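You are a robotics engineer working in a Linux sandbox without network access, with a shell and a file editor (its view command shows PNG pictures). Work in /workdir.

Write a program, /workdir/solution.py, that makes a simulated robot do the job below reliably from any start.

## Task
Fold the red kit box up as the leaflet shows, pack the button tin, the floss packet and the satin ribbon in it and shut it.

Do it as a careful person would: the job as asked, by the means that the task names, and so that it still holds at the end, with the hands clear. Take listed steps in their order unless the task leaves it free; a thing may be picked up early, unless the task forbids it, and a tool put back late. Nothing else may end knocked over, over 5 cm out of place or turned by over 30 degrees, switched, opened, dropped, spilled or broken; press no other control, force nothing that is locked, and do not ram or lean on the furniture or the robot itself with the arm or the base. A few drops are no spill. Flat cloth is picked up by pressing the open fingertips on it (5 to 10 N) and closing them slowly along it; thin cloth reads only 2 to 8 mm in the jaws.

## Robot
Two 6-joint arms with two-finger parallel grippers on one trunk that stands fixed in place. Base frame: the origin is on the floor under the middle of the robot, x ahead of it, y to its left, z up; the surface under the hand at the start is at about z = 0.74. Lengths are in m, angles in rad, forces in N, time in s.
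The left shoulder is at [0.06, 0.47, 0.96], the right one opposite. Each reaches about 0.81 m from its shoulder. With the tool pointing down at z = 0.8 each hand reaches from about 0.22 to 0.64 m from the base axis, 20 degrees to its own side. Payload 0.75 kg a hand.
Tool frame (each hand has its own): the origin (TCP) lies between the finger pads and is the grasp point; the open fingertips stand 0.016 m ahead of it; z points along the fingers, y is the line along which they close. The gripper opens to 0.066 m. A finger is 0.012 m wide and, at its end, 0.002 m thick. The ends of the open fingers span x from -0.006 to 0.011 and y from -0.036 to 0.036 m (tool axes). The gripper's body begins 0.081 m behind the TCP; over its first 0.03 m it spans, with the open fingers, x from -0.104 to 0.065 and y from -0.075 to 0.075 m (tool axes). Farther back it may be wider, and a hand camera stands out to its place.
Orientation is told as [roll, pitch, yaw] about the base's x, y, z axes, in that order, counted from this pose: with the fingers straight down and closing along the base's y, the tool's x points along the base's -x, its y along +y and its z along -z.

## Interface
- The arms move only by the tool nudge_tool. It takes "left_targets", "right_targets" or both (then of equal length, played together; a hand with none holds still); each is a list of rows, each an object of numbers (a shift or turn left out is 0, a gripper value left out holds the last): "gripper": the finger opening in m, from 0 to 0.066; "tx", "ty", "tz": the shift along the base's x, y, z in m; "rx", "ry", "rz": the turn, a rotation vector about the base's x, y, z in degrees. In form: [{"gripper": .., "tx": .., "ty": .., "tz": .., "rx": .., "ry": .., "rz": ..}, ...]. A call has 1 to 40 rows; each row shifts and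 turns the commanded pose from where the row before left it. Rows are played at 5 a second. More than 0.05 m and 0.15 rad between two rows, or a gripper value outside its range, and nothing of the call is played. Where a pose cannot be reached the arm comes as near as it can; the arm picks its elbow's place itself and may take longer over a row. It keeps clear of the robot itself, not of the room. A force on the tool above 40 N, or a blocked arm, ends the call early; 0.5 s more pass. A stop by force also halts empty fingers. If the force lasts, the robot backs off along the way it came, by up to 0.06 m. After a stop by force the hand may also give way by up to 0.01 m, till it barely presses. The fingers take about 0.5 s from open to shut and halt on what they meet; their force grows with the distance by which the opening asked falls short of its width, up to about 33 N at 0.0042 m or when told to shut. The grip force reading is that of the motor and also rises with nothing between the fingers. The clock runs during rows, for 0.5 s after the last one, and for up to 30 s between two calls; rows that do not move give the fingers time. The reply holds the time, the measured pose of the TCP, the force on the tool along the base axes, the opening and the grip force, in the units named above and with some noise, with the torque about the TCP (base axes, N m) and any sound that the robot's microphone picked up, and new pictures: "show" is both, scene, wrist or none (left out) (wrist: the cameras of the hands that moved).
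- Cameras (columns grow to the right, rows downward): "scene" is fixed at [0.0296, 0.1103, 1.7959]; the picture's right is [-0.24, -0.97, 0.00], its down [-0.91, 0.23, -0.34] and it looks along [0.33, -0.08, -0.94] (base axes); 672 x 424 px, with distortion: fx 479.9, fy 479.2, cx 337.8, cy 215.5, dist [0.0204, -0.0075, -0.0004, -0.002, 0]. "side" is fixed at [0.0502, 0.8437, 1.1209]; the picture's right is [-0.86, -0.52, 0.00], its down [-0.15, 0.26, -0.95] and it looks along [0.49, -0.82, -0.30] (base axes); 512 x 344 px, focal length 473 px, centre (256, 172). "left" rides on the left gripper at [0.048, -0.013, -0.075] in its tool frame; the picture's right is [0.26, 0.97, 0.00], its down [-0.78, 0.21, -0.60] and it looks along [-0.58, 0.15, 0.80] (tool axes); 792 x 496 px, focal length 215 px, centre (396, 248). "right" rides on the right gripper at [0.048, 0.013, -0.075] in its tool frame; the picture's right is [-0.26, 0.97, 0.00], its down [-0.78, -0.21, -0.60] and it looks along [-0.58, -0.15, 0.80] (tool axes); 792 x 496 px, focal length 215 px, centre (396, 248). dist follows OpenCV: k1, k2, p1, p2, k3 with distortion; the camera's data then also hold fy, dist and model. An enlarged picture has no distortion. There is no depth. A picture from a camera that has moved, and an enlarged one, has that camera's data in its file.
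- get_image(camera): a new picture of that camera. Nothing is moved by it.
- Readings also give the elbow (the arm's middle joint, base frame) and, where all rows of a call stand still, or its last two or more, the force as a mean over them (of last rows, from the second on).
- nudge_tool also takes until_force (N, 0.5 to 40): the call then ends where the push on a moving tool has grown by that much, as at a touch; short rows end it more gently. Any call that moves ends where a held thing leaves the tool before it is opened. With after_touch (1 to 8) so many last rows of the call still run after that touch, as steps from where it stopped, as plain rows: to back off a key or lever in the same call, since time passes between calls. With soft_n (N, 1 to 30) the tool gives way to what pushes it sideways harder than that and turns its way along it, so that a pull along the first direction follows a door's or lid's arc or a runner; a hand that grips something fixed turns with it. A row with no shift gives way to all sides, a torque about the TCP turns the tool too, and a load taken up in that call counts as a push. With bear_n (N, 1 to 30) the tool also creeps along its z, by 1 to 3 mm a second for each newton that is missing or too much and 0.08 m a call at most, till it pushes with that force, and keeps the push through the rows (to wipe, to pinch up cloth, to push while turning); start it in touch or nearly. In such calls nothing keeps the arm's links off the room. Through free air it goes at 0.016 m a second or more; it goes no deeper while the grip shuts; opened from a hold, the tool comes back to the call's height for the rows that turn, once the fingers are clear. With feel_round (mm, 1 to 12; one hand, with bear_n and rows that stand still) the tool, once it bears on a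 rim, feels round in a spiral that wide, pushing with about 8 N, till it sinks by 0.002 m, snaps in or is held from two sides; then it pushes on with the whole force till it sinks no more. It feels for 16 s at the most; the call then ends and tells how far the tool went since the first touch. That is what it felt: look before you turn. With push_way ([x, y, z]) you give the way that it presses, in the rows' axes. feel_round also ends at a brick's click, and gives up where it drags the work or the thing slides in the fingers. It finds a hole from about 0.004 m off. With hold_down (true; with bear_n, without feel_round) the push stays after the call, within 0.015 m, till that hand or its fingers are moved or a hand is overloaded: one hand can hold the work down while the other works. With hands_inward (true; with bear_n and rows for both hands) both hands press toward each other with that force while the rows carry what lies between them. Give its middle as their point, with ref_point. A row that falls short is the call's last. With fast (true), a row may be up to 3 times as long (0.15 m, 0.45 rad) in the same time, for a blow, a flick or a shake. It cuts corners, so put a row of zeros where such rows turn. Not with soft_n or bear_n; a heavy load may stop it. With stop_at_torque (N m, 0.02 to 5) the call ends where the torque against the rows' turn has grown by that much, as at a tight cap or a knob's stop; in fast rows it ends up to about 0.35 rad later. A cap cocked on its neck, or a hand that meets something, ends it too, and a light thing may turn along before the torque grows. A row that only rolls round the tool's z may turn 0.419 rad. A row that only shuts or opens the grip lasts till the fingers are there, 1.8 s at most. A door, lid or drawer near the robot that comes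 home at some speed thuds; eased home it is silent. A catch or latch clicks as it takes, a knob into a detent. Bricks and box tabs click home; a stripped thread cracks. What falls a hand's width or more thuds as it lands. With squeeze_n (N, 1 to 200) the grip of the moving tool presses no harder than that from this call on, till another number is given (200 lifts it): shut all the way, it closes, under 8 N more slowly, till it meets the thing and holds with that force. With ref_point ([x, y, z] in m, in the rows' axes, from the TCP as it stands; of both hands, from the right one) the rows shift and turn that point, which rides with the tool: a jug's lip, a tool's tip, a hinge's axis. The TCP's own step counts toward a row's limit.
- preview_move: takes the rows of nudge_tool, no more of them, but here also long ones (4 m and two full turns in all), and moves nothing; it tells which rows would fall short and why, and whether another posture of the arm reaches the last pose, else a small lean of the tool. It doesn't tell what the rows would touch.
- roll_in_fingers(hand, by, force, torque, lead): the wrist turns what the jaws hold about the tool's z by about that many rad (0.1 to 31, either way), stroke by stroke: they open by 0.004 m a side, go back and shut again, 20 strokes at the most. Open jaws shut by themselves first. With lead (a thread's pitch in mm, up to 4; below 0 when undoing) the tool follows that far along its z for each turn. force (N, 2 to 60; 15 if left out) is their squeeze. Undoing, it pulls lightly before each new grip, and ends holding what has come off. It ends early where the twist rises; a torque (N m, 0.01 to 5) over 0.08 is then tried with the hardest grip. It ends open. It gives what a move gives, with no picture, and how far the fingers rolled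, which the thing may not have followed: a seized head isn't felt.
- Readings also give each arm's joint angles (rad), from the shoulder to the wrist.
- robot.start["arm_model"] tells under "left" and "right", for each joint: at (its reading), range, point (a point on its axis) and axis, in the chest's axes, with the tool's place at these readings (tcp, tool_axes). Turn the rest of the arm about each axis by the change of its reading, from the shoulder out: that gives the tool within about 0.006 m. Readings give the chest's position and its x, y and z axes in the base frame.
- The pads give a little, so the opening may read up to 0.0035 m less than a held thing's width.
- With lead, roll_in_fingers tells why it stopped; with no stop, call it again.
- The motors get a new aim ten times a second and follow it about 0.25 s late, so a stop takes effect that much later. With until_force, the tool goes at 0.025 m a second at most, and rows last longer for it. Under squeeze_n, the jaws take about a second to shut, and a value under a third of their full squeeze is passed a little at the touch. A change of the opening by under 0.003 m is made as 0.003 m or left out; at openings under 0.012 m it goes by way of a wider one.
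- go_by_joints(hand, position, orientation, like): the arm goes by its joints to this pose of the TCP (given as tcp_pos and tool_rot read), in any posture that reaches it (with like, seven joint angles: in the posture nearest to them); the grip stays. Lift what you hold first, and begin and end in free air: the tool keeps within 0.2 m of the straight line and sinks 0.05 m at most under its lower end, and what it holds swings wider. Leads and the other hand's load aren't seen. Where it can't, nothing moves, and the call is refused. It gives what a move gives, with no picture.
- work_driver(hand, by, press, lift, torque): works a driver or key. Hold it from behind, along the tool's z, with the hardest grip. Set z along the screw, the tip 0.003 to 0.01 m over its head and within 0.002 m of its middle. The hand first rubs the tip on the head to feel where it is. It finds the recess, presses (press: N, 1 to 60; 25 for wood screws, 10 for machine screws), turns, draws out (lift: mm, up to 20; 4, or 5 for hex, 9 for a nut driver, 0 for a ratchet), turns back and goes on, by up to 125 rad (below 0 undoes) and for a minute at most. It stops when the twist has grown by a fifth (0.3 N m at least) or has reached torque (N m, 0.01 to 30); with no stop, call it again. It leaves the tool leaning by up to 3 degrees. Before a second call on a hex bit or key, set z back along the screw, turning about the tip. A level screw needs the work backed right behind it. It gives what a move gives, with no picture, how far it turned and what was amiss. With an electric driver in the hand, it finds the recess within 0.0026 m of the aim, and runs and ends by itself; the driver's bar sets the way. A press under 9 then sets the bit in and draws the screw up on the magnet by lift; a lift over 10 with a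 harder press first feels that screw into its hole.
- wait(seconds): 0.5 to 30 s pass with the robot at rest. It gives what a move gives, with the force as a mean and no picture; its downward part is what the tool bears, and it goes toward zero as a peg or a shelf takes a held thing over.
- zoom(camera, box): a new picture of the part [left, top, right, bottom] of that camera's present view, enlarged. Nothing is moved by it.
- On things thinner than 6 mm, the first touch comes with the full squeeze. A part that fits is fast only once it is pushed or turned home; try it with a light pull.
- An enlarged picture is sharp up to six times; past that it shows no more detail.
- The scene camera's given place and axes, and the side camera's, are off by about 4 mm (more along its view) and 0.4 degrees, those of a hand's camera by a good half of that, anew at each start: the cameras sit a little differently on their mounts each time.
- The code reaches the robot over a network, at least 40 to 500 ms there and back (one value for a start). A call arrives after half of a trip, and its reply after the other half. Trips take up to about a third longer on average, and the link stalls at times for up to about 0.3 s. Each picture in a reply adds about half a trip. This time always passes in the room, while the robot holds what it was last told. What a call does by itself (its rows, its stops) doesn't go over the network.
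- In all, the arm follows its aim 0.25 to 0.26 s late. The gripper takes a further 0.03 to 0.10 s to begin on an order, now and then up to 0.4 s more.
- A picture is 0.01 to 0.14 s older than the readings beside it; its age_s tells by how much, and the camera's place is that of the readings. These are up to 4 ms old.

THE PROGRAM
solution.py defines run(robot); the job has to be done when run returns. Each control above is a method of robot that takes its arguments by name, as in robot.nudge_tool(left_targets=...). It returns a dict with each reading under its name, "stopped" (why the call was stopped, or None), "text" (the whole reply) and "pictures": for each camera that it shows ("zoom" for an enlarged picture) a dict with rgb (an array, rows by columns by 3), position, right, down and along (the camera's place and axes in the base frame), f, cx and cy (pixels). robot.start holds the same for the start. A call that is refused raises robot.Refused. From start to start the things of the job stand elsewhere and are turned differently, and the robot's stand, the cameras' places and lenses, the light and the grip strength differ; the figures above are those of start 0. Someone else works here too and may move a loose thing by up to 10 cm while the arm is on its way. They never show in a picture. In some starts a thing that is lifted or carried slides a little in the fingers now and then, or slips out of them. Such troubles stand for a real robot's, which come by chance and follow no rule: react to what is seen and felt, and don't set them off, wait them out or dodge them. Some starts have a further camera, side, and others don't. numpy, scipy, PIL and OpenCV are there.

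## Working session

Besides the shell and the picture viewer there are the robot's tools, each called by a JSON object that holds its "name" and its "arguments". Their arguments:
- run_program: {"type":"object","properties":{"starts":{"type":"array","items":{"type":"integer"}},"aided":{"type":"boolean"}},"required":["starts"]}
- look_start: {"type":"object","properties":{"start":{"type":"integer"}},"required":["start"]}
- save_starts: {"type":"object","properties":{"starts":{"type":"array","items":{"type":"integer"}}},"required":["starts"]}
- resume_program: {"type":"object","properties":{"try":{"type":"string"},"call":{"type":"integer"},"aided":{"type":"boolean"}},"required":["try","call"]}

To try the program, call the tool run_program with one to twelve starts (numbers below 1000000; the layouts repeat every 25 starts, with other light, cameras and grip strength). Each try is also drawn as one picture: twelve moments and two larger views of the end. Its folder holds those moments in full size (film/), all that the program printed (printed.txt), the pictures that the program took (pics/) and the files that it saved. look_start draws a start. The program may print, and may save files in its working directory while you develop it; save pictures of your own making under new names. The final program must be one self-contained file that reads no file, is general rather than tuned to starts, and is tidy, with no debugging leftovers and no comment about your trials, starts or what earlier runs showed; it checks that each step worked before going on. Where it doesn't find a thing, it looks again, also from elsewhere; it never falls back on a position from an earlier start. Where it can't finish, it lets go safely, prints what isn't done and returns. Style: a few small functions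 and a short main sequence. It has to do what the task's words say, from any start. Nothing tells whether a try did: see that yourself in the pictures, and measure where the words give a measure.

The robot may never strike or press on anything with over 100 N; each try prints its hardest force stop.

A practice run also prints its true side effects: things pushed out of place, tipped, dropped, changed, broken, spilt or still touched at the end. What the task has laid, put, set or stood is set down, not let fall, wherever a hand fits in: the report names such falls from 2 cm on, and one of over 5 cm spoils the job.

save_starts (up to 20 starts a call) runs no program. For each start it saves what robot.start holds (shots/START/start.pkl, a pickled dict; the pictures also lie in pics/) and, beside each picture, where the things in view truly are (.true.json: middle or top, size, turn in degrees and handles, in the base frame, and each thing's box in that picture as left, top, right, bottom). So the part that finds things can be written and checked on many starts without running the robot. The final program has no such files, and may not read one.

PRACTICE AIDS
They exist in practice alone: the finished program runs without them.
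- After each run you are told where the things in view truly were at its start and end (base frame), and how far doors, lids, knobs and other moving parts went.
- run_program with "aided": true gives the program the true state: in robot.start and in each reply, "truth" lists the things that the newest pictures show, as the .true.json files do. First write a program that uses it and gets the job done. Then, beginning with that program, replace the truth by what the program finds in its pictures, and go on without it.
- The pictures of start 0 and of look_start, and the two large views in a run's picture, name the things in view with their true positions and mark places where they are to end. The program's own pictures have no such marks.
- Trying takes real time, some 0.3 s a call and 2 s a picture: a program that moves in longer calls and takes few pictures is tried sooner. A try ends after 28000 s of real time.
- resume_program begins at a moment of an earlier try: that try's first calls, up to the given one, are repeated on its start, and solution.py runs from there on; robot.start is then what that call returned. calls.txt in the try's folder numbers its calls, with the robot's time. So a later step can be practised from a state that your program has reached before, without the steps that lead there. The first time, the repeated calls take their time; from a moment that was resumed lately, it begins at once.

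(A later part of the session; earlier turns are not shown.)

```bash
cd /workdir; ls; ls src dev; wc -l src/*; ls runs | tail -5
```

```text
dev
pics
runs
shots
solution.py
src
start0
dev:
check.py
common.py
e1.py
e2.py
e3.py
e4.py
e5.py
e6.py
harness.py
kin.py
lib0.py
lib1.py
mk.py
mont.py
off.py
p.sh
post.py
s1.py
s10.py
s11.py
s2.py
s3.py
s4.py
s5.py
s6.py
s7.py
s8.py
s9.py
show.sh
vis0.py

src:
a_geom.py
b_arm.py
c_box.py
d_vision.py
e_job.py
f_fold.py
   56 src/a_geom.py
  187 src/b_arm.py
   91 src/c_box.py
  184 src/d_vision.py
   94 src/e_job.py
  285 src/f_fold.py
  897 total
034_start6
035_start6
036_start6
037_start6
038_start6
```

```bash
cd /workdir; cat src/a_geom.py src/b_arm.py src/c_box.py
```

```text
"""Fold the red kit box, pack the tin, the floss and the ribbon, and shut it.

Lengths are in mm and angles in degrees, except joint angles (rad).
"""
import cv2
import numpy as np
from scipy.optimize import least_squares
from scipy.spatial.transform import Rotation

TABLE = 740.0
X, Y, Z = np.eye(3)
inv, norm = np.linalg.inv, np.linalg.norm


class Trouble(Exception):
    """A step did not work."""


# ---------------------------------------------------------------- geometry

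def unit(v):
    return np.asarray(v, float) / norm(v)


def pose(p=(0, 0, 0), R=np.eye(3)):
    T = np.eye(4)
    T[:3, :3], T[:3, 3] = R, p
    return T


def carry(T, points):
    return np.asarray(points) @ T[:3, :3].T + T[:3, 3]


def twist(x):
    """Pose from a shift and a rotation vector in degrees."""
    return pose(x[:3], cv2.Rodrigues(np.radians(np.asarray(x[3:6], float)))[0])


def turn(axis, angle, about=(0, 0, 0)):
    T = twist([0, 0, 0, *(angle * unit(axis))])
    return pose(about - T[:3, :3] @ about, T[:3, :3])


def rotation_between(A, B):
    return np.degrees(Rotation.from_matrix(B[:3, :3] @ A[:3, :3].T).as_rotvec())


def blend(A, B, share):
    R = twist([0, 0, 0, *(share * rotation_between(A, B))])[:3, :3] @ A[:3, :3]
    return pose(A[:3, 3] + share * (B[:3, 3] - A[:3, 3]), R)


def raised(T, by):
    return pose(by * Z) @ T


# -------------------------------------------------------------------- arms

UPPER_ARM, ELBOW_BEND, FOREARM, HAND = np.hypot(300, 60), np.arctan2(60, 300), 300.0, 200.0
JOINT_LOW = np.array([-3.0, -1.7, 0.3, -2.8, 0.25, -2.95])
JOINT_HIGH = np.array([3.0, 1.19, 3.0, 2.8, 2.1, 2.95])
JOINT_LAG = np.array([6, 11, 7.5, 3, 2.5, 5]) * 1e-3
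JOINT_STIFFNESS = np.array([85, 240, 240, 60, 125, 40]) * 1e3
OPEN, SHUT = 66.0, 0.0
ROW_TIME, STILL = 0.2, {"tx": 0.0}


def about_y(a):
    return np.array([[np.cos(a), 0, np.sin(a)], [0, 1, 0], [-np.sin(a), 0, np.cos(a)]])


def about_z(a):
    return np.array([[np.cos(a), -np.sin(a), 0], [np.sin(a), np.cos(a), 0], [0, 0, 1]])


def tool_axes(back, bulge):
    """Tool axes with the wrist toward `back` and the gripper's bulky side toward `bulge`."""
    z = -unit(back)
    y = unit(np.cross(bulge, z))
    return np.array([np.cross(y, z), y, z]).T


def fingertip(R, opening, finger=None, toward=(), depth=0):
    """Offset from the TCP to the fingertips' middle, or to the tip of the finger on the side `finger`.

    For each direction in `toward`, it is moved out to the surface of the fingers' last `depth` mm.
    """
    sides = (1, -1) if finger is None else (np.sign(R[:, 1] @ finger),)
    corners = np.array([R @ [x, side * (opening / 2 + y), 16 - d] for d in (0, depth) for side in sides
                        for x in (-3.5 - 0.4 * d, 7.5 + 0.25 * d) for y in (-0.35 + 0.1 * d, 1.15 + 0.45 * d)])
    middle = corners[:len(corners) // 2].mean(axis=0)
    return middle + sum((way * max((corners - middle) @ way) for way in toward), np.zeros(3))


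class Arm:
    """One arm: its kinematics, its calibration and the moves that it makes."""

    def __init__(self, robot, name):
        self.robot, self.name = robot, name
        self.side = 1 if name == "left" else -1
        self.shoulder = np.array([60.0, 470.0 * self.side, 960.0])
        self.zero, self.mount = np.zeros(6), np.eye(4)
        self.drag, self.load = np.array([0, 1.0, 0, 0, 0, 0]), np.zeros(3)
        self.take_readings(robot.start)
        self.planned = self.joints
        self.aim = self.forward(self.command(self.planned))

    def take_readings(self, reply):
        a, s = reply[self.name + "_joint angles"], self.side
        self.joints = np.array([-s * a[0], a[1], a[3], -s * a[4], a[5], -s * a[6]])
        self.opening = 1000 * reply[self.name + "_gripper_width"]

    def forward(self, q):
        forearm = about_z(q[0]) @ about_y(q[1] + q[2])
        R = forearm @ about_z(q[3]) @ about_y(q[4]) @ about_z(q[5])
        elbow = self.shoulder + about_z(q[0]) @ about_y(q[1] + ELBOW_BEND)[:, 2] * UPPER_ARM
        return pose(elbow + forearm[:, 2] * FOREARM + R[:, 2] * HAND, R)

    def inverse(self, T):
        """The joint readings that put the tool at T, or None if it is out of reach."""
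        w = T[:3, 3] - T[:3, 2] * HAND - self.shoulder
        d = norm(w)
        if not 100 < d < UPPER_ARM + FOREARM:
            return None
        lift = np.arccos((UPPER_ARM ** 2 + d ** 2 - FOREARM ** 2) / (2 * UPPER_ARM * d))
        elbow = np.arccos((UPPER_ARM ** 2 + FOREARM ** 2 - d ** 2) / (2 * UPPER_ARM * FOREARM))
        q = [np.arctan2(w[1], w[0]), np.arccos(w[2] / d) - lift - ELBOW_BEND, np.pi - elbow + ELBOW_BEND]
        M = (about_z(q[0]) @ about_y(q[1] + q[2])).T @ T[:3, :3]
        q += [np.arctan2(M[1, 2], M[0, 2]), np.arccos(np.clip(M[2, 2], -1, 1)), np.arctan2(M[2, 1], -M[2, 0])]
        q = np.array(q) - self.zero
        return q if np.all((JOINT_LOW < q) & (q < JOINT_HIGH)) else None

    def reaches(self, *poses):
        return all(self.inverse(T) is not None for T in poses)

    def solve(self, T):
        q = self.inverse(T)
        if q is None:
            raise Trouble(f"the {self.name} hand can't reach {T[:3, 3].round()}")
        return q

    @property
    def goal(self):
        return self.forward(self.planned + self.zero)

    @property
    def tool(self):
        return self.forward(self.joints + self.zero)

    def command(self, q):
        """The joint command that, with sag, friction and the load, brings the joints to q."""
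        T = self.forward(q)
        out = T[:2, 2] @ [np.cos(q[0]), np.sin(q[0])]
        upper, fore = np.sin(q[1] + ELBOW_BEND), np.sin(q[1] + q[2])
        sag = [0, 5.2 * upper + 24.5 * fore + 6.1 * out, 2.9 * fore + 1.3 * out, 0, 4.8 * out, 0]
        levers = np.array([carry(self.forward(q + dq) - T, 16 * Z) for dq in 1e-4 * np.eye(6)]) / 1e-4
        return q - 1e-3 * np.array(sag) + JOINT_LAG * self.drag + levers @ self.load / JOINT_STIFFNESS

    def line(self, start, *poses):
        """Joint path along straight lines from `start` through the poses."""
        path = []
        for A, B in zip((start, *poses), poses):
            steps = 1 + int(max(norm(B[:3, 3] - A[:3, 3]) / 6, norm(rotation_between(A, B)) / 3))
            path += [self.solve(blend(A, B, (k + 1) / steps)) for k in range(steps)]
        return path

    def rows(self, path, speeds, seconds=0.0):
        """Rows that follow a joint path with a gentle start and end."""
        path = np.array([self.planned, *path])
        tools = [self.forward(q) for q in path]
        shift = norm(np.diff([T[:3, 3] for T in tools], axis=0), axis=1) / speeds
        swing = np.array([norm(rotation_between(A, B)) for A, B in zip(tools, tools[1:])]) / 30
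        spin = abs(np.diff(path, axis=0)).max(axis=1) / 0.7
        clock = np.r_[0, np.cumsum(np.max([shift, swing, spin], axis=0) + 1e-9)]
        count = int(np.ceil(max(clock[-1], seconds) / ROW_TIME)) + 2
        k = np.arange(count)
        pace = np.cumsum(np.minimum(1, np.minimum((k + 1) / 2, (count - k) / 4)))
        times = pace / pace[-1] * clock[-1]
        return sum((self.step(np.array([np.interp(t, clock, joint) for joint in path.T])) for t in times), [])

    def step(self, q):
        """The rows that aim the joints at q."""
        self.drag = np.clip(self.drag + (q - self.planned) / 0.005, -1, 1)
        T = self.forward(self.command(q))
        step = np.r_[(T[:3, 3] - self.aim[:3, 3]) / 1000, rotation_between(self.aim, T)]
        parts = 1 + int(max(norm(step[:3]) / 0.049, norm(step[3:]) / 8.5))
        self.planned, self.aim = q, T
        return [dict(zip(("tx", "ty", "tz", "rx", "ry", "rz"), (step / parts).tolist()))] * parts

    def bear(self, load):
        """The rows that make the fingertips push with this force from now on."""
        rows = []
        for self.load in np.linspace(self.load, load, 4)[1:]:
            rows += self.step(self.planned)
        return rows

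    def move(self, *poses, speed=50, seconds=0.0):
        """The rows for straight lines through the poses."""
        return self.rows(self.line(self.goal, *poses), speed, seconds)

    def send(self, rows, **options):
        play({self: rows}, **options)

    def go(self, *poses, speed=50):
        self.send(self.move(*poses, speed=speed))

    def fly(self, T, opening=None, height=90, way_in=Z):
        """Up, over through free air, and in to T against the direction `way_in`."""
        here = self.goal
        top = TABLE + height
        above = pose(way_in * max(0, (top - T[2, 3]) / way_in[2])) @ T
        up = self.line(here, raised(here, max(0, top - here[2, 3])))
        over = list(np.linspace(up[-1], self.solve(above), 30)[1:])
        down = self.line(above, T)
        rows = self.rows(up + over + down, np.repeat([120, 200, 120], [len(up), len(over), len(down)]))
        if opening is not None:
            clear = min(len(rows) - 1, 2 + len(up) // 4)
            rows[clear] = dict(rows[clear], gripper=opening / 1000)
        self.send(rows)
        slack = self.joints - self.planned
        self.aim = self.forward(self.command(self.planned) + 0.3 * slack)

    def grip(self, opening, squeeze=200):
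        """Set the fingers, and return the opening that they came to."""
        self.send([{"gripper": opening / 1000}, STILL], squeeze_n=squeeze)
        return self.opening



def play(plans, **options):
    """Play each arm's rows, all at the same time."""
    count = max(map(len, plans.values()))
    for k in range(0, count, 40):
        targets = {arm.name + "_targets": (rows + [STILL] * count)[k:min(count, k + 40)] for arm, rows in plans.items()}
        reply = next(iter(plans)).robot.nudge_tool(**targets, **options)
        for arm in plans:
            arm.take_readings(reply)
            if reply["stopped"]:
                arm.planned, arm.drag, arm.load = arm.joints, np.zeros(6), np.zeros(3)
                arm.aim = arm.forward(arm.planned)
        if reply["stopped"]:
            raise Trouble(reply["stopped"])

# ----------------------------------------------------------------- the box
# Box axes: x toward the far side, y toward the front wall, z up, origin in the
# middle of the base. With the lid on the left, that frame is a mirror image.

CARD = 1.6
ENDS = ("far", "near")


def mirrored(outline):
    return [(-x, y) for x, y in reversed(outline)]


def both_halves(outline):
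    return outline + mirrored(outline)


def box_panels():
    """name: (parent, direction away from the crease, place of the crease, flat outline)"""
    panels = {
        "base": (None, Y, 0, both_halves([(81, -84.6), (81, 84.6)])),
        "front": ("base", Y, 84.6, both_halves([(81.7, 84.6), (81.7, 136.6)])),
        "rim": ("front", Y, 136.6, both_halves([(78.5, 136.6), (78.5, 141.5)])),
        "inner": ("rim", Y, 141.5, both_halves([(78.5, 141.5), (75.4, 191.5), (62.4, 191.5),
                                                (59.8, 193.6), (29, 193.6), (26.5, 191.5)])),
        "back": ("base", -Y, 84.6, both_halves([(80.8, -136.4), (80.8, -84.6)])),
        "lid": ("back", -Y, 136.4, both_halves([(77.6, -298.5), (77.6, -136.4)])),
        "flap": ("lid", -Y, 298.5, both_halves([(61.3, -343.3), (73.5, -298.5)])),
    }
    side = [(81, -82.2), (133, -82.2), (133, 82.2), (81, 82.2)]
    front_ear = [(131.3, 82.2), (131.3, 122.5), (121, 141.8), (83.4, 141.8), (83.4, 82.2)]
    back_ear = [(83.5, -82.2), (83.5, -138.9), (121.4, -138.9), (131.3, -119.5), (131.3, -82.2)]
    wing = [(77.6, -294.3), (122.3, -276.3), (122.3, -190.7), (113.3, -173.2), (104, -158.9),
            (95, -149.2), (85.5, -143), (77.6, -141.5)]
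    for end, out, shape in (("far", X, list), ("near", -X, mirrored)):
        panels[end + " side"] = ("base", out, 81, shape(side))
        panels[end + " front ear"] = (end + " side", Y, 82.2, shape(front_ear))
        panels[end + " back ear"] = (end + " side", -Y, 82.2, shape(back_ear))
        panels[end + " wing"] = ("lid", out, 77.6, shape(wing))
    return panels


PANELS = box_panels()
SLOT = [(26.3, 78), (26.3, 82), (63.3, 82), (63.3, 78)]
SLOTS = [SLOT, mirrored(SLOT)]


class Box:
    """Where the box lies, and how far each crease is folded; the inner wall's angle includes the rim's."""

    def __init__(self, frame, angles=None):
        self.frame = frame
        self.angles = dict(angles or dict.fromkeys(PANELS, 0.0))

    def folded(self, angles):
        return Box(self.frame, {**self.angles, **angles})

    def panel(self, name):
        """The transform from the flat blank to where this panel is now."""
        parent, out, crease, _ = PANELS[name]
        if parent is None:
            return self.frame
        angle = self.angles[name] - (self.angles["rim"] if name == "inner" else 0)
        return self.panel(parent) @ turn(np.cross(out, Z), angle, out * crease)

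    def spot(self, name, along, out, above=0.0):
        """A place on a panel: along its crease, out from it, and above its inner face's plane."""
        _, direction, crease, _ = PANELS[name]
        sideways = abs(np.cross(direction, Z))
        return carry(self.panel(name), sideways * along + direction * (crease + out) + Z * above)

    def way(self, direction, name="base"):
        return self.panel(name)[:3, :3] @ direction

    def slope(self, name):
        """How steeply a panel rises from its crease."""
        return np.degrees(np.arcsin(self.way(PANELS[name][1], name)[2]))

    def corners(self):
        return np.concatenate([carry(self.panel(name), np.pad(panel[3], ((0, 0), (0, 1))))
                               for name, panel in PANELS.items()])

    def axes(self, lean, bulge):
        """Tool axes with the wrist leaning by so many degrees toward the box's x and y."""
        return tool_axes(self.way([*np.tan(np.radians(lean)), 1]), self.way(bulge))


def lying_at(x, y, yaw, hand_side):
    """Frame of a box whose front wall faces the left (+1) or the right (-1) arm."""
    return pose((x, y, TABLE + CARD / 2), about_z(np.radians(yaw)) @ np.diag([1, hand_side, 1]))
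```

```bash
cd /workdir; cat src/d_vision.py src/e_job.py
```

```text
# ------------------------------------------------------------------ vision

class View:
    """A picture with its camera."""

    def __init__(self, picture):
        self.rgb = picture["rgb"]
        U, _, V = np.linalg.svd(np.array([picture["right"], picture["down"], picture["along"]]).T)
        self.camera = pose(1000 * np.array(picture["position"]), U @ V)
        self.focal = np.array([picture["f"], picture.get("fy", picture["f"])])
        self.centre = np.array([picture["cx"], picture["cy"]]) - 0.5
        self.dist = picture.get("dist", [0] * 5)
        self.log = np.log(cv2.GaussianBlur(self.rgb.astype("f"), (0, 0), 0.7) + 6)
        self.redness = self.log @ np.float32([1, -1.5, 0.5])

    def project(self, points, camera=None):
        p = carry(inv(self.camera if camera is None else camera), points)
        x, y = np.moveaxis(p[..., :2] / np.maximum(p[..., 2:], 1), -1, 0)
        k1, k2, p1, p2, k3 = self.dist
        r = np.minimum(x * x + y * y, 2)
        s = 1 + r * (k1 + r * (k2 + r * k3))
        bent = [x * s + 2 * p1 * x * y + p2 * (r + 2 * x * x), y * s + p1 * (r + 2 * y * y) + 2 * p2 * x * y]
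        return np.stack(bent, -1) * self.focal + self.centre

    def shows(self, pixels):
        return np.all((pixels > 1) & (pixels < np.array(self.rgb.shape[1::-1]) - 2), axis=-1)


def sample(image, pixels):
    return cv2.remap(image, pixels.astype("f"), None, cv2.INTER_LINEAR, borderMode=cv2.BORDER_REPLICATE)


def outline_samples(spacing=3.0):
    """Points along all panels' edges: the panel's number, the point, the outward normal."""
    found = []
    for number, (name, (_, _, _, outline)) in enumerate(PANELS.items()):
        for corners, sign in [(outline, 1)] + [(slot[::-1], -1) for slot in SLOTS if name == "base"]:
            corners = np.c_[corners, np.zeros(len(corners))]
            for a, b in zip(corners, np.roll(corners, -1, 0)):
                count = int(norm(b - a) / spacing)
                normal = sign * np.cross(unit(b - a), Z)
                found += [(number, a + (b - a) * (k + 0.5) / count, normal) for k in range(count)]
    return [np.array(column) for column in zip(*found)]


def blank_map():
    """The flat blank at two pixels a millimetre: each panel's number, and -1 beside it."""
    chart = np.full((1600, 1600), -1, np.int16)
    shapes = [(panel[3], number) for number, panel in enumerate(PANELS.values())] + [(s, -1) for s in SLOTS]
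    for corners, number in shapes:
        cv2.fillPoly(chart, [np.int32(np.round(2 * np.array(corners) + 800))], number)
    return chart


EDGE_PANEL, EDGE_POINT, EDGE_NORMAL = outline_samples()
BLANK = blank_map()


def first_hit(frames, eye, points):
    """The panel that each ray from the eye through a point meets first (-1: none), and how far off."""
    panel, depth = np.full(len(points), -1), np.full(len(points), np.inf)
    for number, frame in enumerate(inv(frames)):
        start, ray = carry(frame, eye), (points - eye) @ frame[:3, :3].T
        t = -start[2] / (ray[:, 2] + 1e-9)
        column, row = np.clip(2 * (start + t[:, None] * ray)[:, :2] + 800.5, 0, 1599).astype(int).T
        hit = (BLANK[row, column] == number) & (t > 0) & (t < depth)
        panel[hit], depth[hit] = number, t[hit]
    return panel, depth


def panel_frames(box):
    return np.array([box.panel(name) for name in PANELS])


def placed(frames, points, which=slice(None)):
    T = frames[EDGE_PANEL[which]]
    return np.einsum("nij,nj->ni", T[:, :3, :3], points) + T[:, :3, 3]


def visible_edges(view, camera, box):
    """The edge samples that should show: indices, flat points, pixels, normals, card behind them."""
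    frames, eye = panel_frames(box), camera[:3, 3]
    middle, faces = placed(frames, EDGE_POINT), frames[EDGE_PANEL, :3, 2]
    facing = np.sum(faces * (eye - middle), axis=1) / norm(eye - middle, axis=1)
    flat = EDGE_POINT + np.sign(facing)[:, None] * Z * CARD / 2
    pixels = view.project(placed(frames, flat), camera)
    along = view.project(placed(frames, flat + np.cross(Z, EDGE_NORMAL)), camera) - pixels
    outward = view.project(placed(frames, flat + EDGE_NORMAL), camera) - pixels
    normals = along[:, ::-1] * [1, -1] / (norm(along, axis=1)[:, None] + 1e-9)
    normals *= np.sign(np.sum(normals * outward, axis=1))[:, None]
    hidden = first_hit(frames, eye, placed(frames, EDGE_POINT - EDGE_NORMAL))[1] < 0.995
    behind = first_hit(frames, eye, placed(frames, EDGE_POINT + 3 * EDGE_NORMAL))[0]
    alike = (behind >= 0) & (abs(np.sum(faces * frames[behind, :3, 2], axis=1)) > 0.9)
    ahead = carry(inv(camera), middle)[:, 2] > 20
    which = np.flatnonzero(ahead & view.shows(pixels) & ~hidden & ~alike & (abs(facing) > 0.08))
    return which, flat[which], pixels[which], normals[which], behind[which] >= 0


def edge_offsets(view, pixels, normals, on_card, reach):
    """How far along each normal the picture has the card's edge; NaN where it has none."""
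    steps = np.arange(-reach - 2, reach + 2.1, 0.5)
    line = pixels[:, None] + steps[None, :, None] * normals[:, None]
    red, light, inside = sample(view.redness, line), sample(view.log[..., 0], line), view.shows(line)
    card = inside & (red > 0.45)
    lit = inside & (light > np.log(70))
    border = card[:, :-8] & lit[:, :-8] & lit[:, 8:] & (red[:, :-8] - red[:, 8:] > 0.3)
    fold = card[:, :-8] & card[:, 8:] & (abs(light[:, :-8] - light[:, 8:]) > 0.08)
    slope = np.where(on_card[:, None], fold * abs(light[:, 3:-5] - light[:, 5:-3]),
                     border * (red[:, 3:-5] - red[:, 5:-3]))
    steps, index = steps[4:-4], np.arange(len(pixels))
    best = np.argmax(slope * np.exp(-0.5 * (steps / reach) ** 2), axis=1)
    around = np.arange(-2, 3)
    weight = np.maximum(slope[index[:, None], np.clip(best[:, None] + around, 0, len(steps) - 1)], 0) ** 2
    offsets = steps[best] + 0.5 * weight @ around / (weight.sum(axis=1) + 1e-9)
    return np.where(slope[index, best] > 0.03, offsets, np.nan)


def fit_edges(view, model, sigma, reaches=(40, 28, 18, 12, 8, 5, 3, 3)):
    """Fit model(x) -> (camera, box) to the picture. Returns x, its spread, and the samples that match."""
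    sigma = np.array(sigma, float)
    x, spread, matched = 0 * sigma, sigma, np.array([], int)
    for reach in reaches:
        which, flat, pixels, normals, on_card = visible_edges(view, *model(x))
        if len(which) < 10:
            break
        offsets = edge_offsets(view, pixels, normals, on_card, reach)
        ok = ~np.isnan(offsets)
        slopes = []
        for nudge in 0.01 * np.eye(len(x)):
            camera, box = model(x + nudge)
            moved = view.project(placed(panel_frames(box), flat[ok], which[ok]), camera) - pixels[ok]
            slopes.append(np.sum(moved * normals[ok], axis=1) / 0.01)
        J, step, scale = np.array(slopes).T, 0 * x, max(0.8, reach / 5)
        for _ in range(8):
            error = offsets[ok] - J @ step
            weight = np.where(on_card[ok], 0.1, 0.25) / (scale ** 2 + error ** 2)
            covariance = inv(J.T @ (weight[:, None] * J) + np.diag(sigma ** -2))
            step = covariance @ (J.T @ (weight * offsets[ok]) - x / sigma ** 2)
        x, spread, matched = x + step, np.sqrt(np.diag(covariance)), which[ok][abs(error) < 1.5]
    return x, spread, matched


def camera_from_blank(view, box):
    """The camera's pose as the flat blank shows it, or None if too little of it is seen."""
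    pivot = view.camera @ pose(90 * Z)

    def model(x):
        return pivot @ twist(x) @ pose(-90 * Z), box

    x, spread, matched = fit_edges(view, model, [15, 15, 15, 4, 4, 4])
    return model(x)[0] if len(matched) > 100 and spread[:3].max() < 1.5 else None


# The table as seen from above: rows run along x and columns along y.
MAP_STEP = 2.5
MAP_X, MAP_Y = np.arange(0, 900, MAP_STEP), np.arange(-750, 750, MAP_STEP)
MAP = np.stack(np.meshgrid(MAP_X, MAP_Y, indexing="ij"), -1)


def from_above(view, height=0.0):
    """The picture's log colours laid on a level plane; zero where it shows nothing."""
    points = np.dstack([MAP, np.full(MAP.shape[:2], TABLE + height)])
    pixels = view.project(points)
    seen = view.shows(pixels) & (carry(inv(view.camera), points)[..., 2] > 20)
    return sample(view.log, pixels) * seen[..., None]


def find_blank(view):
    """The flat blank in a picture of the whole table, or None."""
    colours = from_above(view, CARD)
    red = colours @ [1, -1.5, 0.5] > 0.55
    votes = np.where(red, 1.0, -1.0 * (colours[..., 0] > np.log(80))).astype("f")
    shape = cv2.resize((BLANK >= 0).astype("f"), (320, 320), interpolation=cv2.INTER_AREA)
    votes = cv2.copyMakeBorder(votes, 160, 160, 160, 160, cv2.BORDER_CONSTANT)
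    trials = []
    for side in (1, -1):
        for yaw in np.arange(-90, 90, 2.0):
            template = cv2.warpAffine(shape.T[:, ::side], cv2.getRotationMatrix2D((159.5, 159.5), yaw, 1), (320, 320))
            _, score, _, (column, row) = cv2.minMaxLoc(cv2.matchTemplate(votes, template, cv2.TM_CCORR))
            trials.append((score / shape.sum(), row * MAP_STEP, MAP_Y[0] + column * MAP_STEP, yaw, side))
    score, *place = max(trials)
    return Box(lying_at(*place)) if score > 0.4 else None


# ------------------------------------------------- looking and calibrating

class Job:
    """The robot's two arms and what is known of the box."""

    def __init__(self, robot):
        self.robot = robot
        self.arms = [Arm(robot, "left"), Arm(robot, "right")]
        self.box = None

    @property
    def side(self):
        """+1 if the box's front wall faces the left arm, -1 if it faces the right one."""
        return round(np.linalg.det(self.box.frame))

    @property
    def front(self):
        return self.arms[self.side < 0]

    @property
    def rear(self):
        return self.arms[self.side > 0]

    def fly(self, arm, T, opening=None):
        """Take a hand to T, over all that stands up from the box."""
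        arm.fly(T, opening, max(30, self.box.corners()[:, 2].max() - TABLE) + 45)

    def picture(self, camera):
        return View(self.robot.get_image(camera=camera)["pictures"][camera])

    def view(self, arm):
        view = self.picture(arm.name)
        view.camera = true_camera(arm, arm.joints, view.camera, arm.zero, arm.mount)
        return view


def true_camera(arm, joints, told, zero, mount):
    return arm.forward(joints + zero) @ mount @ inv(arm.forward(joints)) @ told


def shifted(box, x):
    """The box moved on the table by x, y and a turn."""
    return Box(pose([x[0], x[1], 0]) @ turn(Z, x[2], box.frame[:3, 3]) @ box.frame, box.angles)


def park(arm):
    arm.fly(pose((270, 470 * arm.side, TABLE + 240), tool_axes(Z - 0.2 * X, X)), OPEN, height=220)


def adjust(job, shots):
    """Find the joints' zeros, the cameras' mounts and the blank's place that explain all shots."""
    box, arm_sigma = job.box, [0.01, 0.006, 0.006, 0.035, 0.035, 0.035, 2.5, 2.5, 2.5, 0.3, 0.3, 0.3]
    sigma, probe = np.r_[arm_sigma, arm_sigma, 30, 30, 5], [0, 0, 130]

    def misfit(x):
        errors = []
        for arm, joints, told, from_box in shots:
            own = x[:12] if arm.side > 0 else x[12:24]
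            held = true_camera(arm, joints, told, own[:6], twist(own[6:]))
            seen = shifted(box, x[24:]).frame @ from_box
            errors += [*(carry(held, probe) - carry(seen, probe)) / 0.4, *rotation_between(seen, held) / 0.12]
        return np.r_[errors, x / sigma]

    fit = least_squares(misfit, 0 * sigma, x_scale=sigma)
    for arm, own in zip(job.arms, fit.x[:24].reshape(2, 12)):
        arm.zero, arm.mount = own[:6], twist(own[6:])
    job.box = shifted(box, fit.x[24:])
    return abs(fit.fun[:-len(sigma)]).max()


def calibrate(job):
    """Look at the flat blank from several sides, to learn where the hands truly are."""
    shots = []
    for arm in job.arms:
        flip = np.array([1, arm.side, 1])
        for place, back, bulge in [((410, 150), (-0.2, 0.1, 1), X), ((400, 80), (-0.45, 0.3, 1), -Y),
                                   ((400, 140), (0.2, -0.1, 1), -X - Y), ((420, 110), (-0.3, -0.25, 1), X - Y),
                                   ((420, 70), (0.1, 0.5, 1), X + Y)]:
            R = tool_axes(back * flip, bulge * flip)
            arm.fly(pose((*place, TABLE + 120) * flip, R), OPEN)
            view = job.picture(arm.name)
            told = view.camera
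            view.camera = true_camera(arm, arm.joints, told, arm.zero, arm.mount)
            camera = camera_from_blank(view, job.box)
            if camera is not None:
                shots.append((arm, arm.joints, told, inv(job.box.frame) @ camera))
                adjust(job, shots)
        park(arm)


def look(job, arm, *creases):
    pass
```

```bash
cd /workdir; cat src/f_fold.py
```

```text
# ----------------------------------------------------------------- folding

def end_of(job, arm):
    """Mirrors box coordinates so that y points to this arm's end of the box."""
    return np.array([1, 1 if arm is job.front else -1, 1])


def survey(job, arm, *creases):
    """Look at the box from above, from this arm's end of it."""
    end = end_of(job, arm)
    R = job.box.axes((-5, 28) * end[:2], Y * end)
    height = max(110, job.box.corners()[:, 2].max() - TABLE + 50)
    job.fly(arm, pose(carry(job.box.frame, (0, 140, height) * end), R))
    look(job, arm, *creases)


def let_up(arm):
    if arm.load.any():
        arm.send(arm.bear(0 * Z) + arm.move(raised(arm.goal, 20)))


def slide(job, x, y):
    """Slide the box to a place, with a fingertip of each hand on it."""
    target = lying_at(x, y * job.side, 0, job.side)
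    spots = np.array([[0, 40, CARD / 2], [0, -190, CARD / 2]])
    starts, ends = carry(job.box.frame, spots), carry(target, spots * 1.01)
    ends += [8 * unit(end - start) for start, end in zip(starts, ends)]
    seconds, plans = norm(ends - starts, axis=1).max() / 60, {}
    for arm, start, end in zip((job.front, job.rear), starts, ends):
        let_up(arm)
        for lean in (0.35, 0.6, 0.85):
            R = tool_axes(Z + lean * (arm.side * Y - 0.3 * X), X + arm.side * Y)
            T = pose(start - fingertip(R, SHUT, toward=[-Z]), R)
            if arm.reaches(T, raised(T, 90), pose(end - start) @ T):
                break
        job.fly(arm, raised(T, 15), SHUT)
        plans[arm] = (arm.move(T, seconds=0.4) + arm.bear(-8 * Z) + arm.bear(4 * unit(end - start) - 8 * Z)
                      + arm.move(pose(end - start) @ T, speed=200, seconds=seconds))
    play(plans)
    play({arm: arm.bear(0 * Z) + arm.move(raised(arm.goal, 70), speed=100) for arm in plans})
    job.box.frame = target
    survey(job, job.front)


def press(job, arm, spot, R, load):
    """Set the shut fingers on a spot of the box and keep pushing."""
    T = pose(carry(job.box.frame, spot) - fingertip(R, SHUT, toward=[-Z]), R)
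    let_up(arm)
    job.fly(arm, raised(T, 15), SHUT)
    arm.send(arm.move(T) + arm.bear(load))


def hold(job, arm, y, brace=np.zeros(3), lean=28):
    """Hold the box down on the table, braced against a push."""
    end = end_of(job, arm)
    press(job, arm, (0, y, CARD / 2), job.box.axes((0, lean) * end[:2], Y * end), brace - 25 * Z)


def lift_edge(job, arm, name, along, length, R):
    """Push a fingertip against a flat panel's edge and swing it up."""
    flat, out = Box(job.box.frame), PANELS[name][1]
    outward = flat.way(out)
    tip = fingertip(R, OPEN, outward, [-Z, -outward])

    def at(radius, angle=0, above=0):
        return pose(flat.folded({name: angle}).spot(name, along, radius, above - CARD / 2) - tip, R)

    job.fly(arm, at(length + 22, above=12), OPEN)
    arm.send(arm.move(at(length + 6)) + arm.bear(-6 * (Z + outward)) + arm.move(at(length - 2), speed=15)
             + arm.bear(-6 * Z - 12 * outward) + 2 * [STILL])
    arm.send(arm.bear(-10 * outward) + 2 * [STILL])
    rows = []
    for angle in (2, 6, 12, 18, 24, 30, 36, 42):
        arm.load = -10 * flat.folded({name: angle / 2}).way(out, name)
        rows += arm.step(arm.solve(at(length - 2, angle)))
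    arm.send(rows + [STILL] + arm.bear(0 * Z) + arm.move(at(length + 10, 40), at(length + 22, 12)))
    job.box.angles[name] = 15


def set_ajar(job, arm, name, *edge):
    for attempt in range(4):
        if job.box.slope(name) > 6:
            return
        lift_edge(job, arm, name, *edge)
        look(job, arm, name)
    raise Trouble(f"the {name} doesn't come up")


def touching(box, name, along, out, R, opening, finger=None, depth=0):
    """The pose in which a fingertip touches a panel's outer face."""
    tip = fingertip(R, opening, finger, [box.way(Z, name)], depth)
    return pose(box.spot(name, along, out, -CARD / 2) - tip, R)


def crease(job, arm, name, least, push):
    """Fold a panel over and hold it there, till it springs back to no less than `least` degrees."""
    top, seconds = (least + 7) / 0.57, 8
    for attempt in range(4):
        way_back = push(top)
        job.robot.wait(seconds=seconds)
        arm.go(*way_back)
        job.box.angles[name] = least + 4
        survey(job, arm, name)
        if job.box.angles[name] >= least:
            return
        if job.box.angles[name] > 45:
            top, seconds = min(172, top + (least + 4 - job.box.angles[name])), seconds + 5
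    raise Trouble(f"the {name} doesn't stay folded")


def fold_flap(job, arm, name, least, along, length, R):
    """Get a finger under a flap that lies on the table, and fold it over."""
    outward = job.box.way(PANELS[name][1])

    def at(angle, out=length - 10):
        return touching(job.box.folded({name: angle}), name, along, out, R, OPEN, outward)

    def push(top):
        set_ajar(job, arm, name, along, length, R)
        first = max(job.box.angles[name] - 30, 3)
        job.fly(arm, at(first, length + 12), OPEN)
        arm.go(*map(at, np.linspace(first, top, 16)))
        return map(at, np.linspace(top, least - 25, 10))

    look(job, arm)
    crease(job, arm, name, least, push)


def fold_side(job, end):
    out = X if end == "far" else -X
    hold(job, job.rear, -38, job.box.way(5 * out))
    fold_flap(job, job.front, end + " side", 83, 12, 52, job.box.axes((12 * out[0], 22), Y))


def fold_ear(job, arm, name, least):
    """Take an ear between the slightly open fingers and turn it in."""
    side, along = PANELS[name][0], 101 if name.startswith("far") else -101

    def at(box, opening):
        R = tool_axes(Z, -np.sign(along) * box.way(PANELS[name][1], name))
        return touching(box, name, along, 46, R, opening, -box.way(Z, name))

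    def push(top):
        job.fly(arm, pose(job.box.way(-10 * Z, name)) @ at(job.box, 26), 26)
        path = [at(job.box.folded({name: a, side: 88}), 8) for a in np.linspace(job.box.angles[name], top, 14)]
        rows = arm.move(*path)
        arm.send([dict(rows[0], gripper=0.008), *rows[1:]])
        return [at(job.box.folded({name: a, side: 88}), 8) for a in np.linspace(top, least, 8)]

    crease(job, arm, name, least, push)


def fold_front_ears(job):
    hold(job, job.rear, -110)
    for end in ENDS:
        fold_ear(job, job.front, end + " front ear", 70)


def crease_inner_wall(job):
    """Bend the inner wall back over the front wall while the other hand holds that down."""
    arm, R = job.front, job.box.axes((0, 38), X)

    def at(angle, out=32):
        return touching(job.box.folded({"inner": angle}), "inner", 20, out, R, SHUT)

    def push(top):
        set_ajar(job, arm, "inner", 0, 50, job.box.axes((0, 22), X))
        first = max(job.box.angles["inner"] - 30, 3)
        job.fly(arm, at(first, 62), SHUT)
        arm.go(*map(at, np.linspace(first, min(top, 148), 16), np.linspace(42, 32, 16)))
        return map(at, np.linspace(min(top, 148), 50, 10))

    hold(job, job.rear, 91, job.box.way(5 * Y), lean=33)
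    look(job, arm)
    crease(job, arm, "inner", 72, push)


def on_front_wall(box, angle, out=42, along=0):
    return touching(box.folded({"front": angle}), "front", along, out, box.axes((0, 35), X), OPEN, box.way(Y))


def raise_front_wall(job, angle):
    first = max(job.box.angles["front"] - 30, 3)
    job.fly(job.front, on_front_wall(job.box, first, 80), OPEN)
    job.front.go(*(on_front_wall(job.box, a) for a in np.linspace(first, angle, 12)))


def stand_side(job, end):
    """Push a side upright, so that its ear is low enough for the inner wall to pass over it."""
    name, R = end + " side", job.box.axes((0, 20), Y)
    outside, inside = (touching(job.box.folded({name: a}), name, 10, 42, R, OPEN, job.box.way(PANELS[name][1]))
                       for a in (62, 97))
    job.fly(job.front, outside, OPEN)
    job.front.send(job.front.move(inside) + 2 * [STILL] + job.front.move(outside))


def straddling(box, roll):
    """Pose and opening with one fingertip on the upright front wall and the other on the inner wall."""
    box = box.folded({"front": 85, "inner": roll, "rim": max(box.angles["rim"], roll - 125)})
    inner = box.spot("inner", 45, np.interp(roll, (110, 150), (42, 35)), -CARD / 2)
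    outer = box.spot("front", 45, min(42, inner[2] - TABLE), -CARD / 2)
    R = tool_axes(Z - unit(outer - inner)[2] * unit(outer - inner), box.way(X))
    return pose((outer + inner) / 2 - fingertip(R, SHUT), R), min(OPEN, norm(outer - inner))


def roll_over(job):
    """Roll the inner wall over the ears and pinch it against the front wall. False if it jams."""
    arm, rows = job.front, []
    raise_front_wall(job, 80)
    arm.go(on_front_wall(job.box, 85, along=45))
    for roll in np.linspace(job.box.angles["inner"] - 12, 172, 24):
        T, opening = straddling(job.box, roll)
        rows += [dict(row, gripper=opening / 1000) for row in arm.step(arm.solve(T))]
    arm.send(rows, squeeze_n=15)
    look(job, arm)
    arm.send([{"gripper": 0.0}] + 15 * [STILL], squeeze_n=200)
    look(job, arm)
    return arm.opening < 10


def seat_tabs(job):
    """Press on the rim with the other hand, and ease the pinch so that the tabs drop into their slots."""
    pincher, arm, R = job.front, job.rear, job.box.axes((-26, -4), Y)
    T = pose(carry(job.box.frame, (-55, 82, 56)) - fingertip(R, SHUT, toward=[-Z]), R)
    aside = pose(job.box.way((0, -220, 30))) @ T
    let_up(arm)
    arm.go(pose(job.box.way((0, -60, 50))) @ arm.goal, speed=100)
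    job.fly(arm, aside)
    arm.send(arm.move(raised(T, 20), speed=100) + arm.move(T))
    for force in (30, 18, 32):
        arm.send(arm.bear(-force * Z))
        pincher.grip(12)
        look(job, pincher)
        pincher.grip(SHUT)
    pincher.grip(30)
    let_up(arm)
    arm.go(aside, speed=100)
    job.box.angles.update(front=90, rim=90, inner=180)


def lock_front_wall(job):
    """Swing the front wall up, roll it over the ears and lock its tabs in the base."""
    hold(job, job.rear, -60, job.box.way(5 * Y))
    set_ajar(job, job.front, "front", 0, 58, job.box.axes((0, 15), X))
    raise_front_wall(job, 86)
    job.robot.wait(seconds=4)
    job.front.go(*(on_front_wall(job.box, a) for a in np.linspace(86, 25, 8)))
    job.box.angles["front"] = 48
    for attempt in range(4):
        survey(job, job.front, "front", "inner")
        if job.box.angles["inner"] > 170:
            return
        hold(job, job.rear, -60, job.box.way(5 * Y))
        for end in ENDS:
            stand_side(job, end)
        look(job, job.front)
        if roll_over(job):
            seat_tabs(job)
        else:
            job.front.grip(OPEN)
    raise Trouble("the front wall doesn't lock")


def hold_by_rim(job):
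    press(job, job.front, (0, 81, 53), job.box.axes((0, 28), Y), -12 * Z)


def fold_back_ears(job):
    hold_by_rim(job)
    survey(job, job.rear)
    for end in ENDS:
        fold_ear(job, job.rear, end + " back ear", 72)


def fold_wing(job, end):
    out = X if end == "far" else -X
    press(job, job.front, (0, -195, CARD / 2), job.box.axes((0, 28), Y), job.box.way(5 * out) - 25 * Z)
    fold_flap(job, job.rear, end + " wing", 86, -245, 44.7, job.box.axes((12 * out[0], -22), -Y))


def fold_lid_flap(job):
    press(job, job.front, (0, -150, CARD / 2), job.box.axes((0, 28), Y), job.box.way(-5 * Y) - 25 * Z)
    fold_flap(job, job.rear, "flap", 75, 0, 44.8, job.box.axes((0, -18), X))
```

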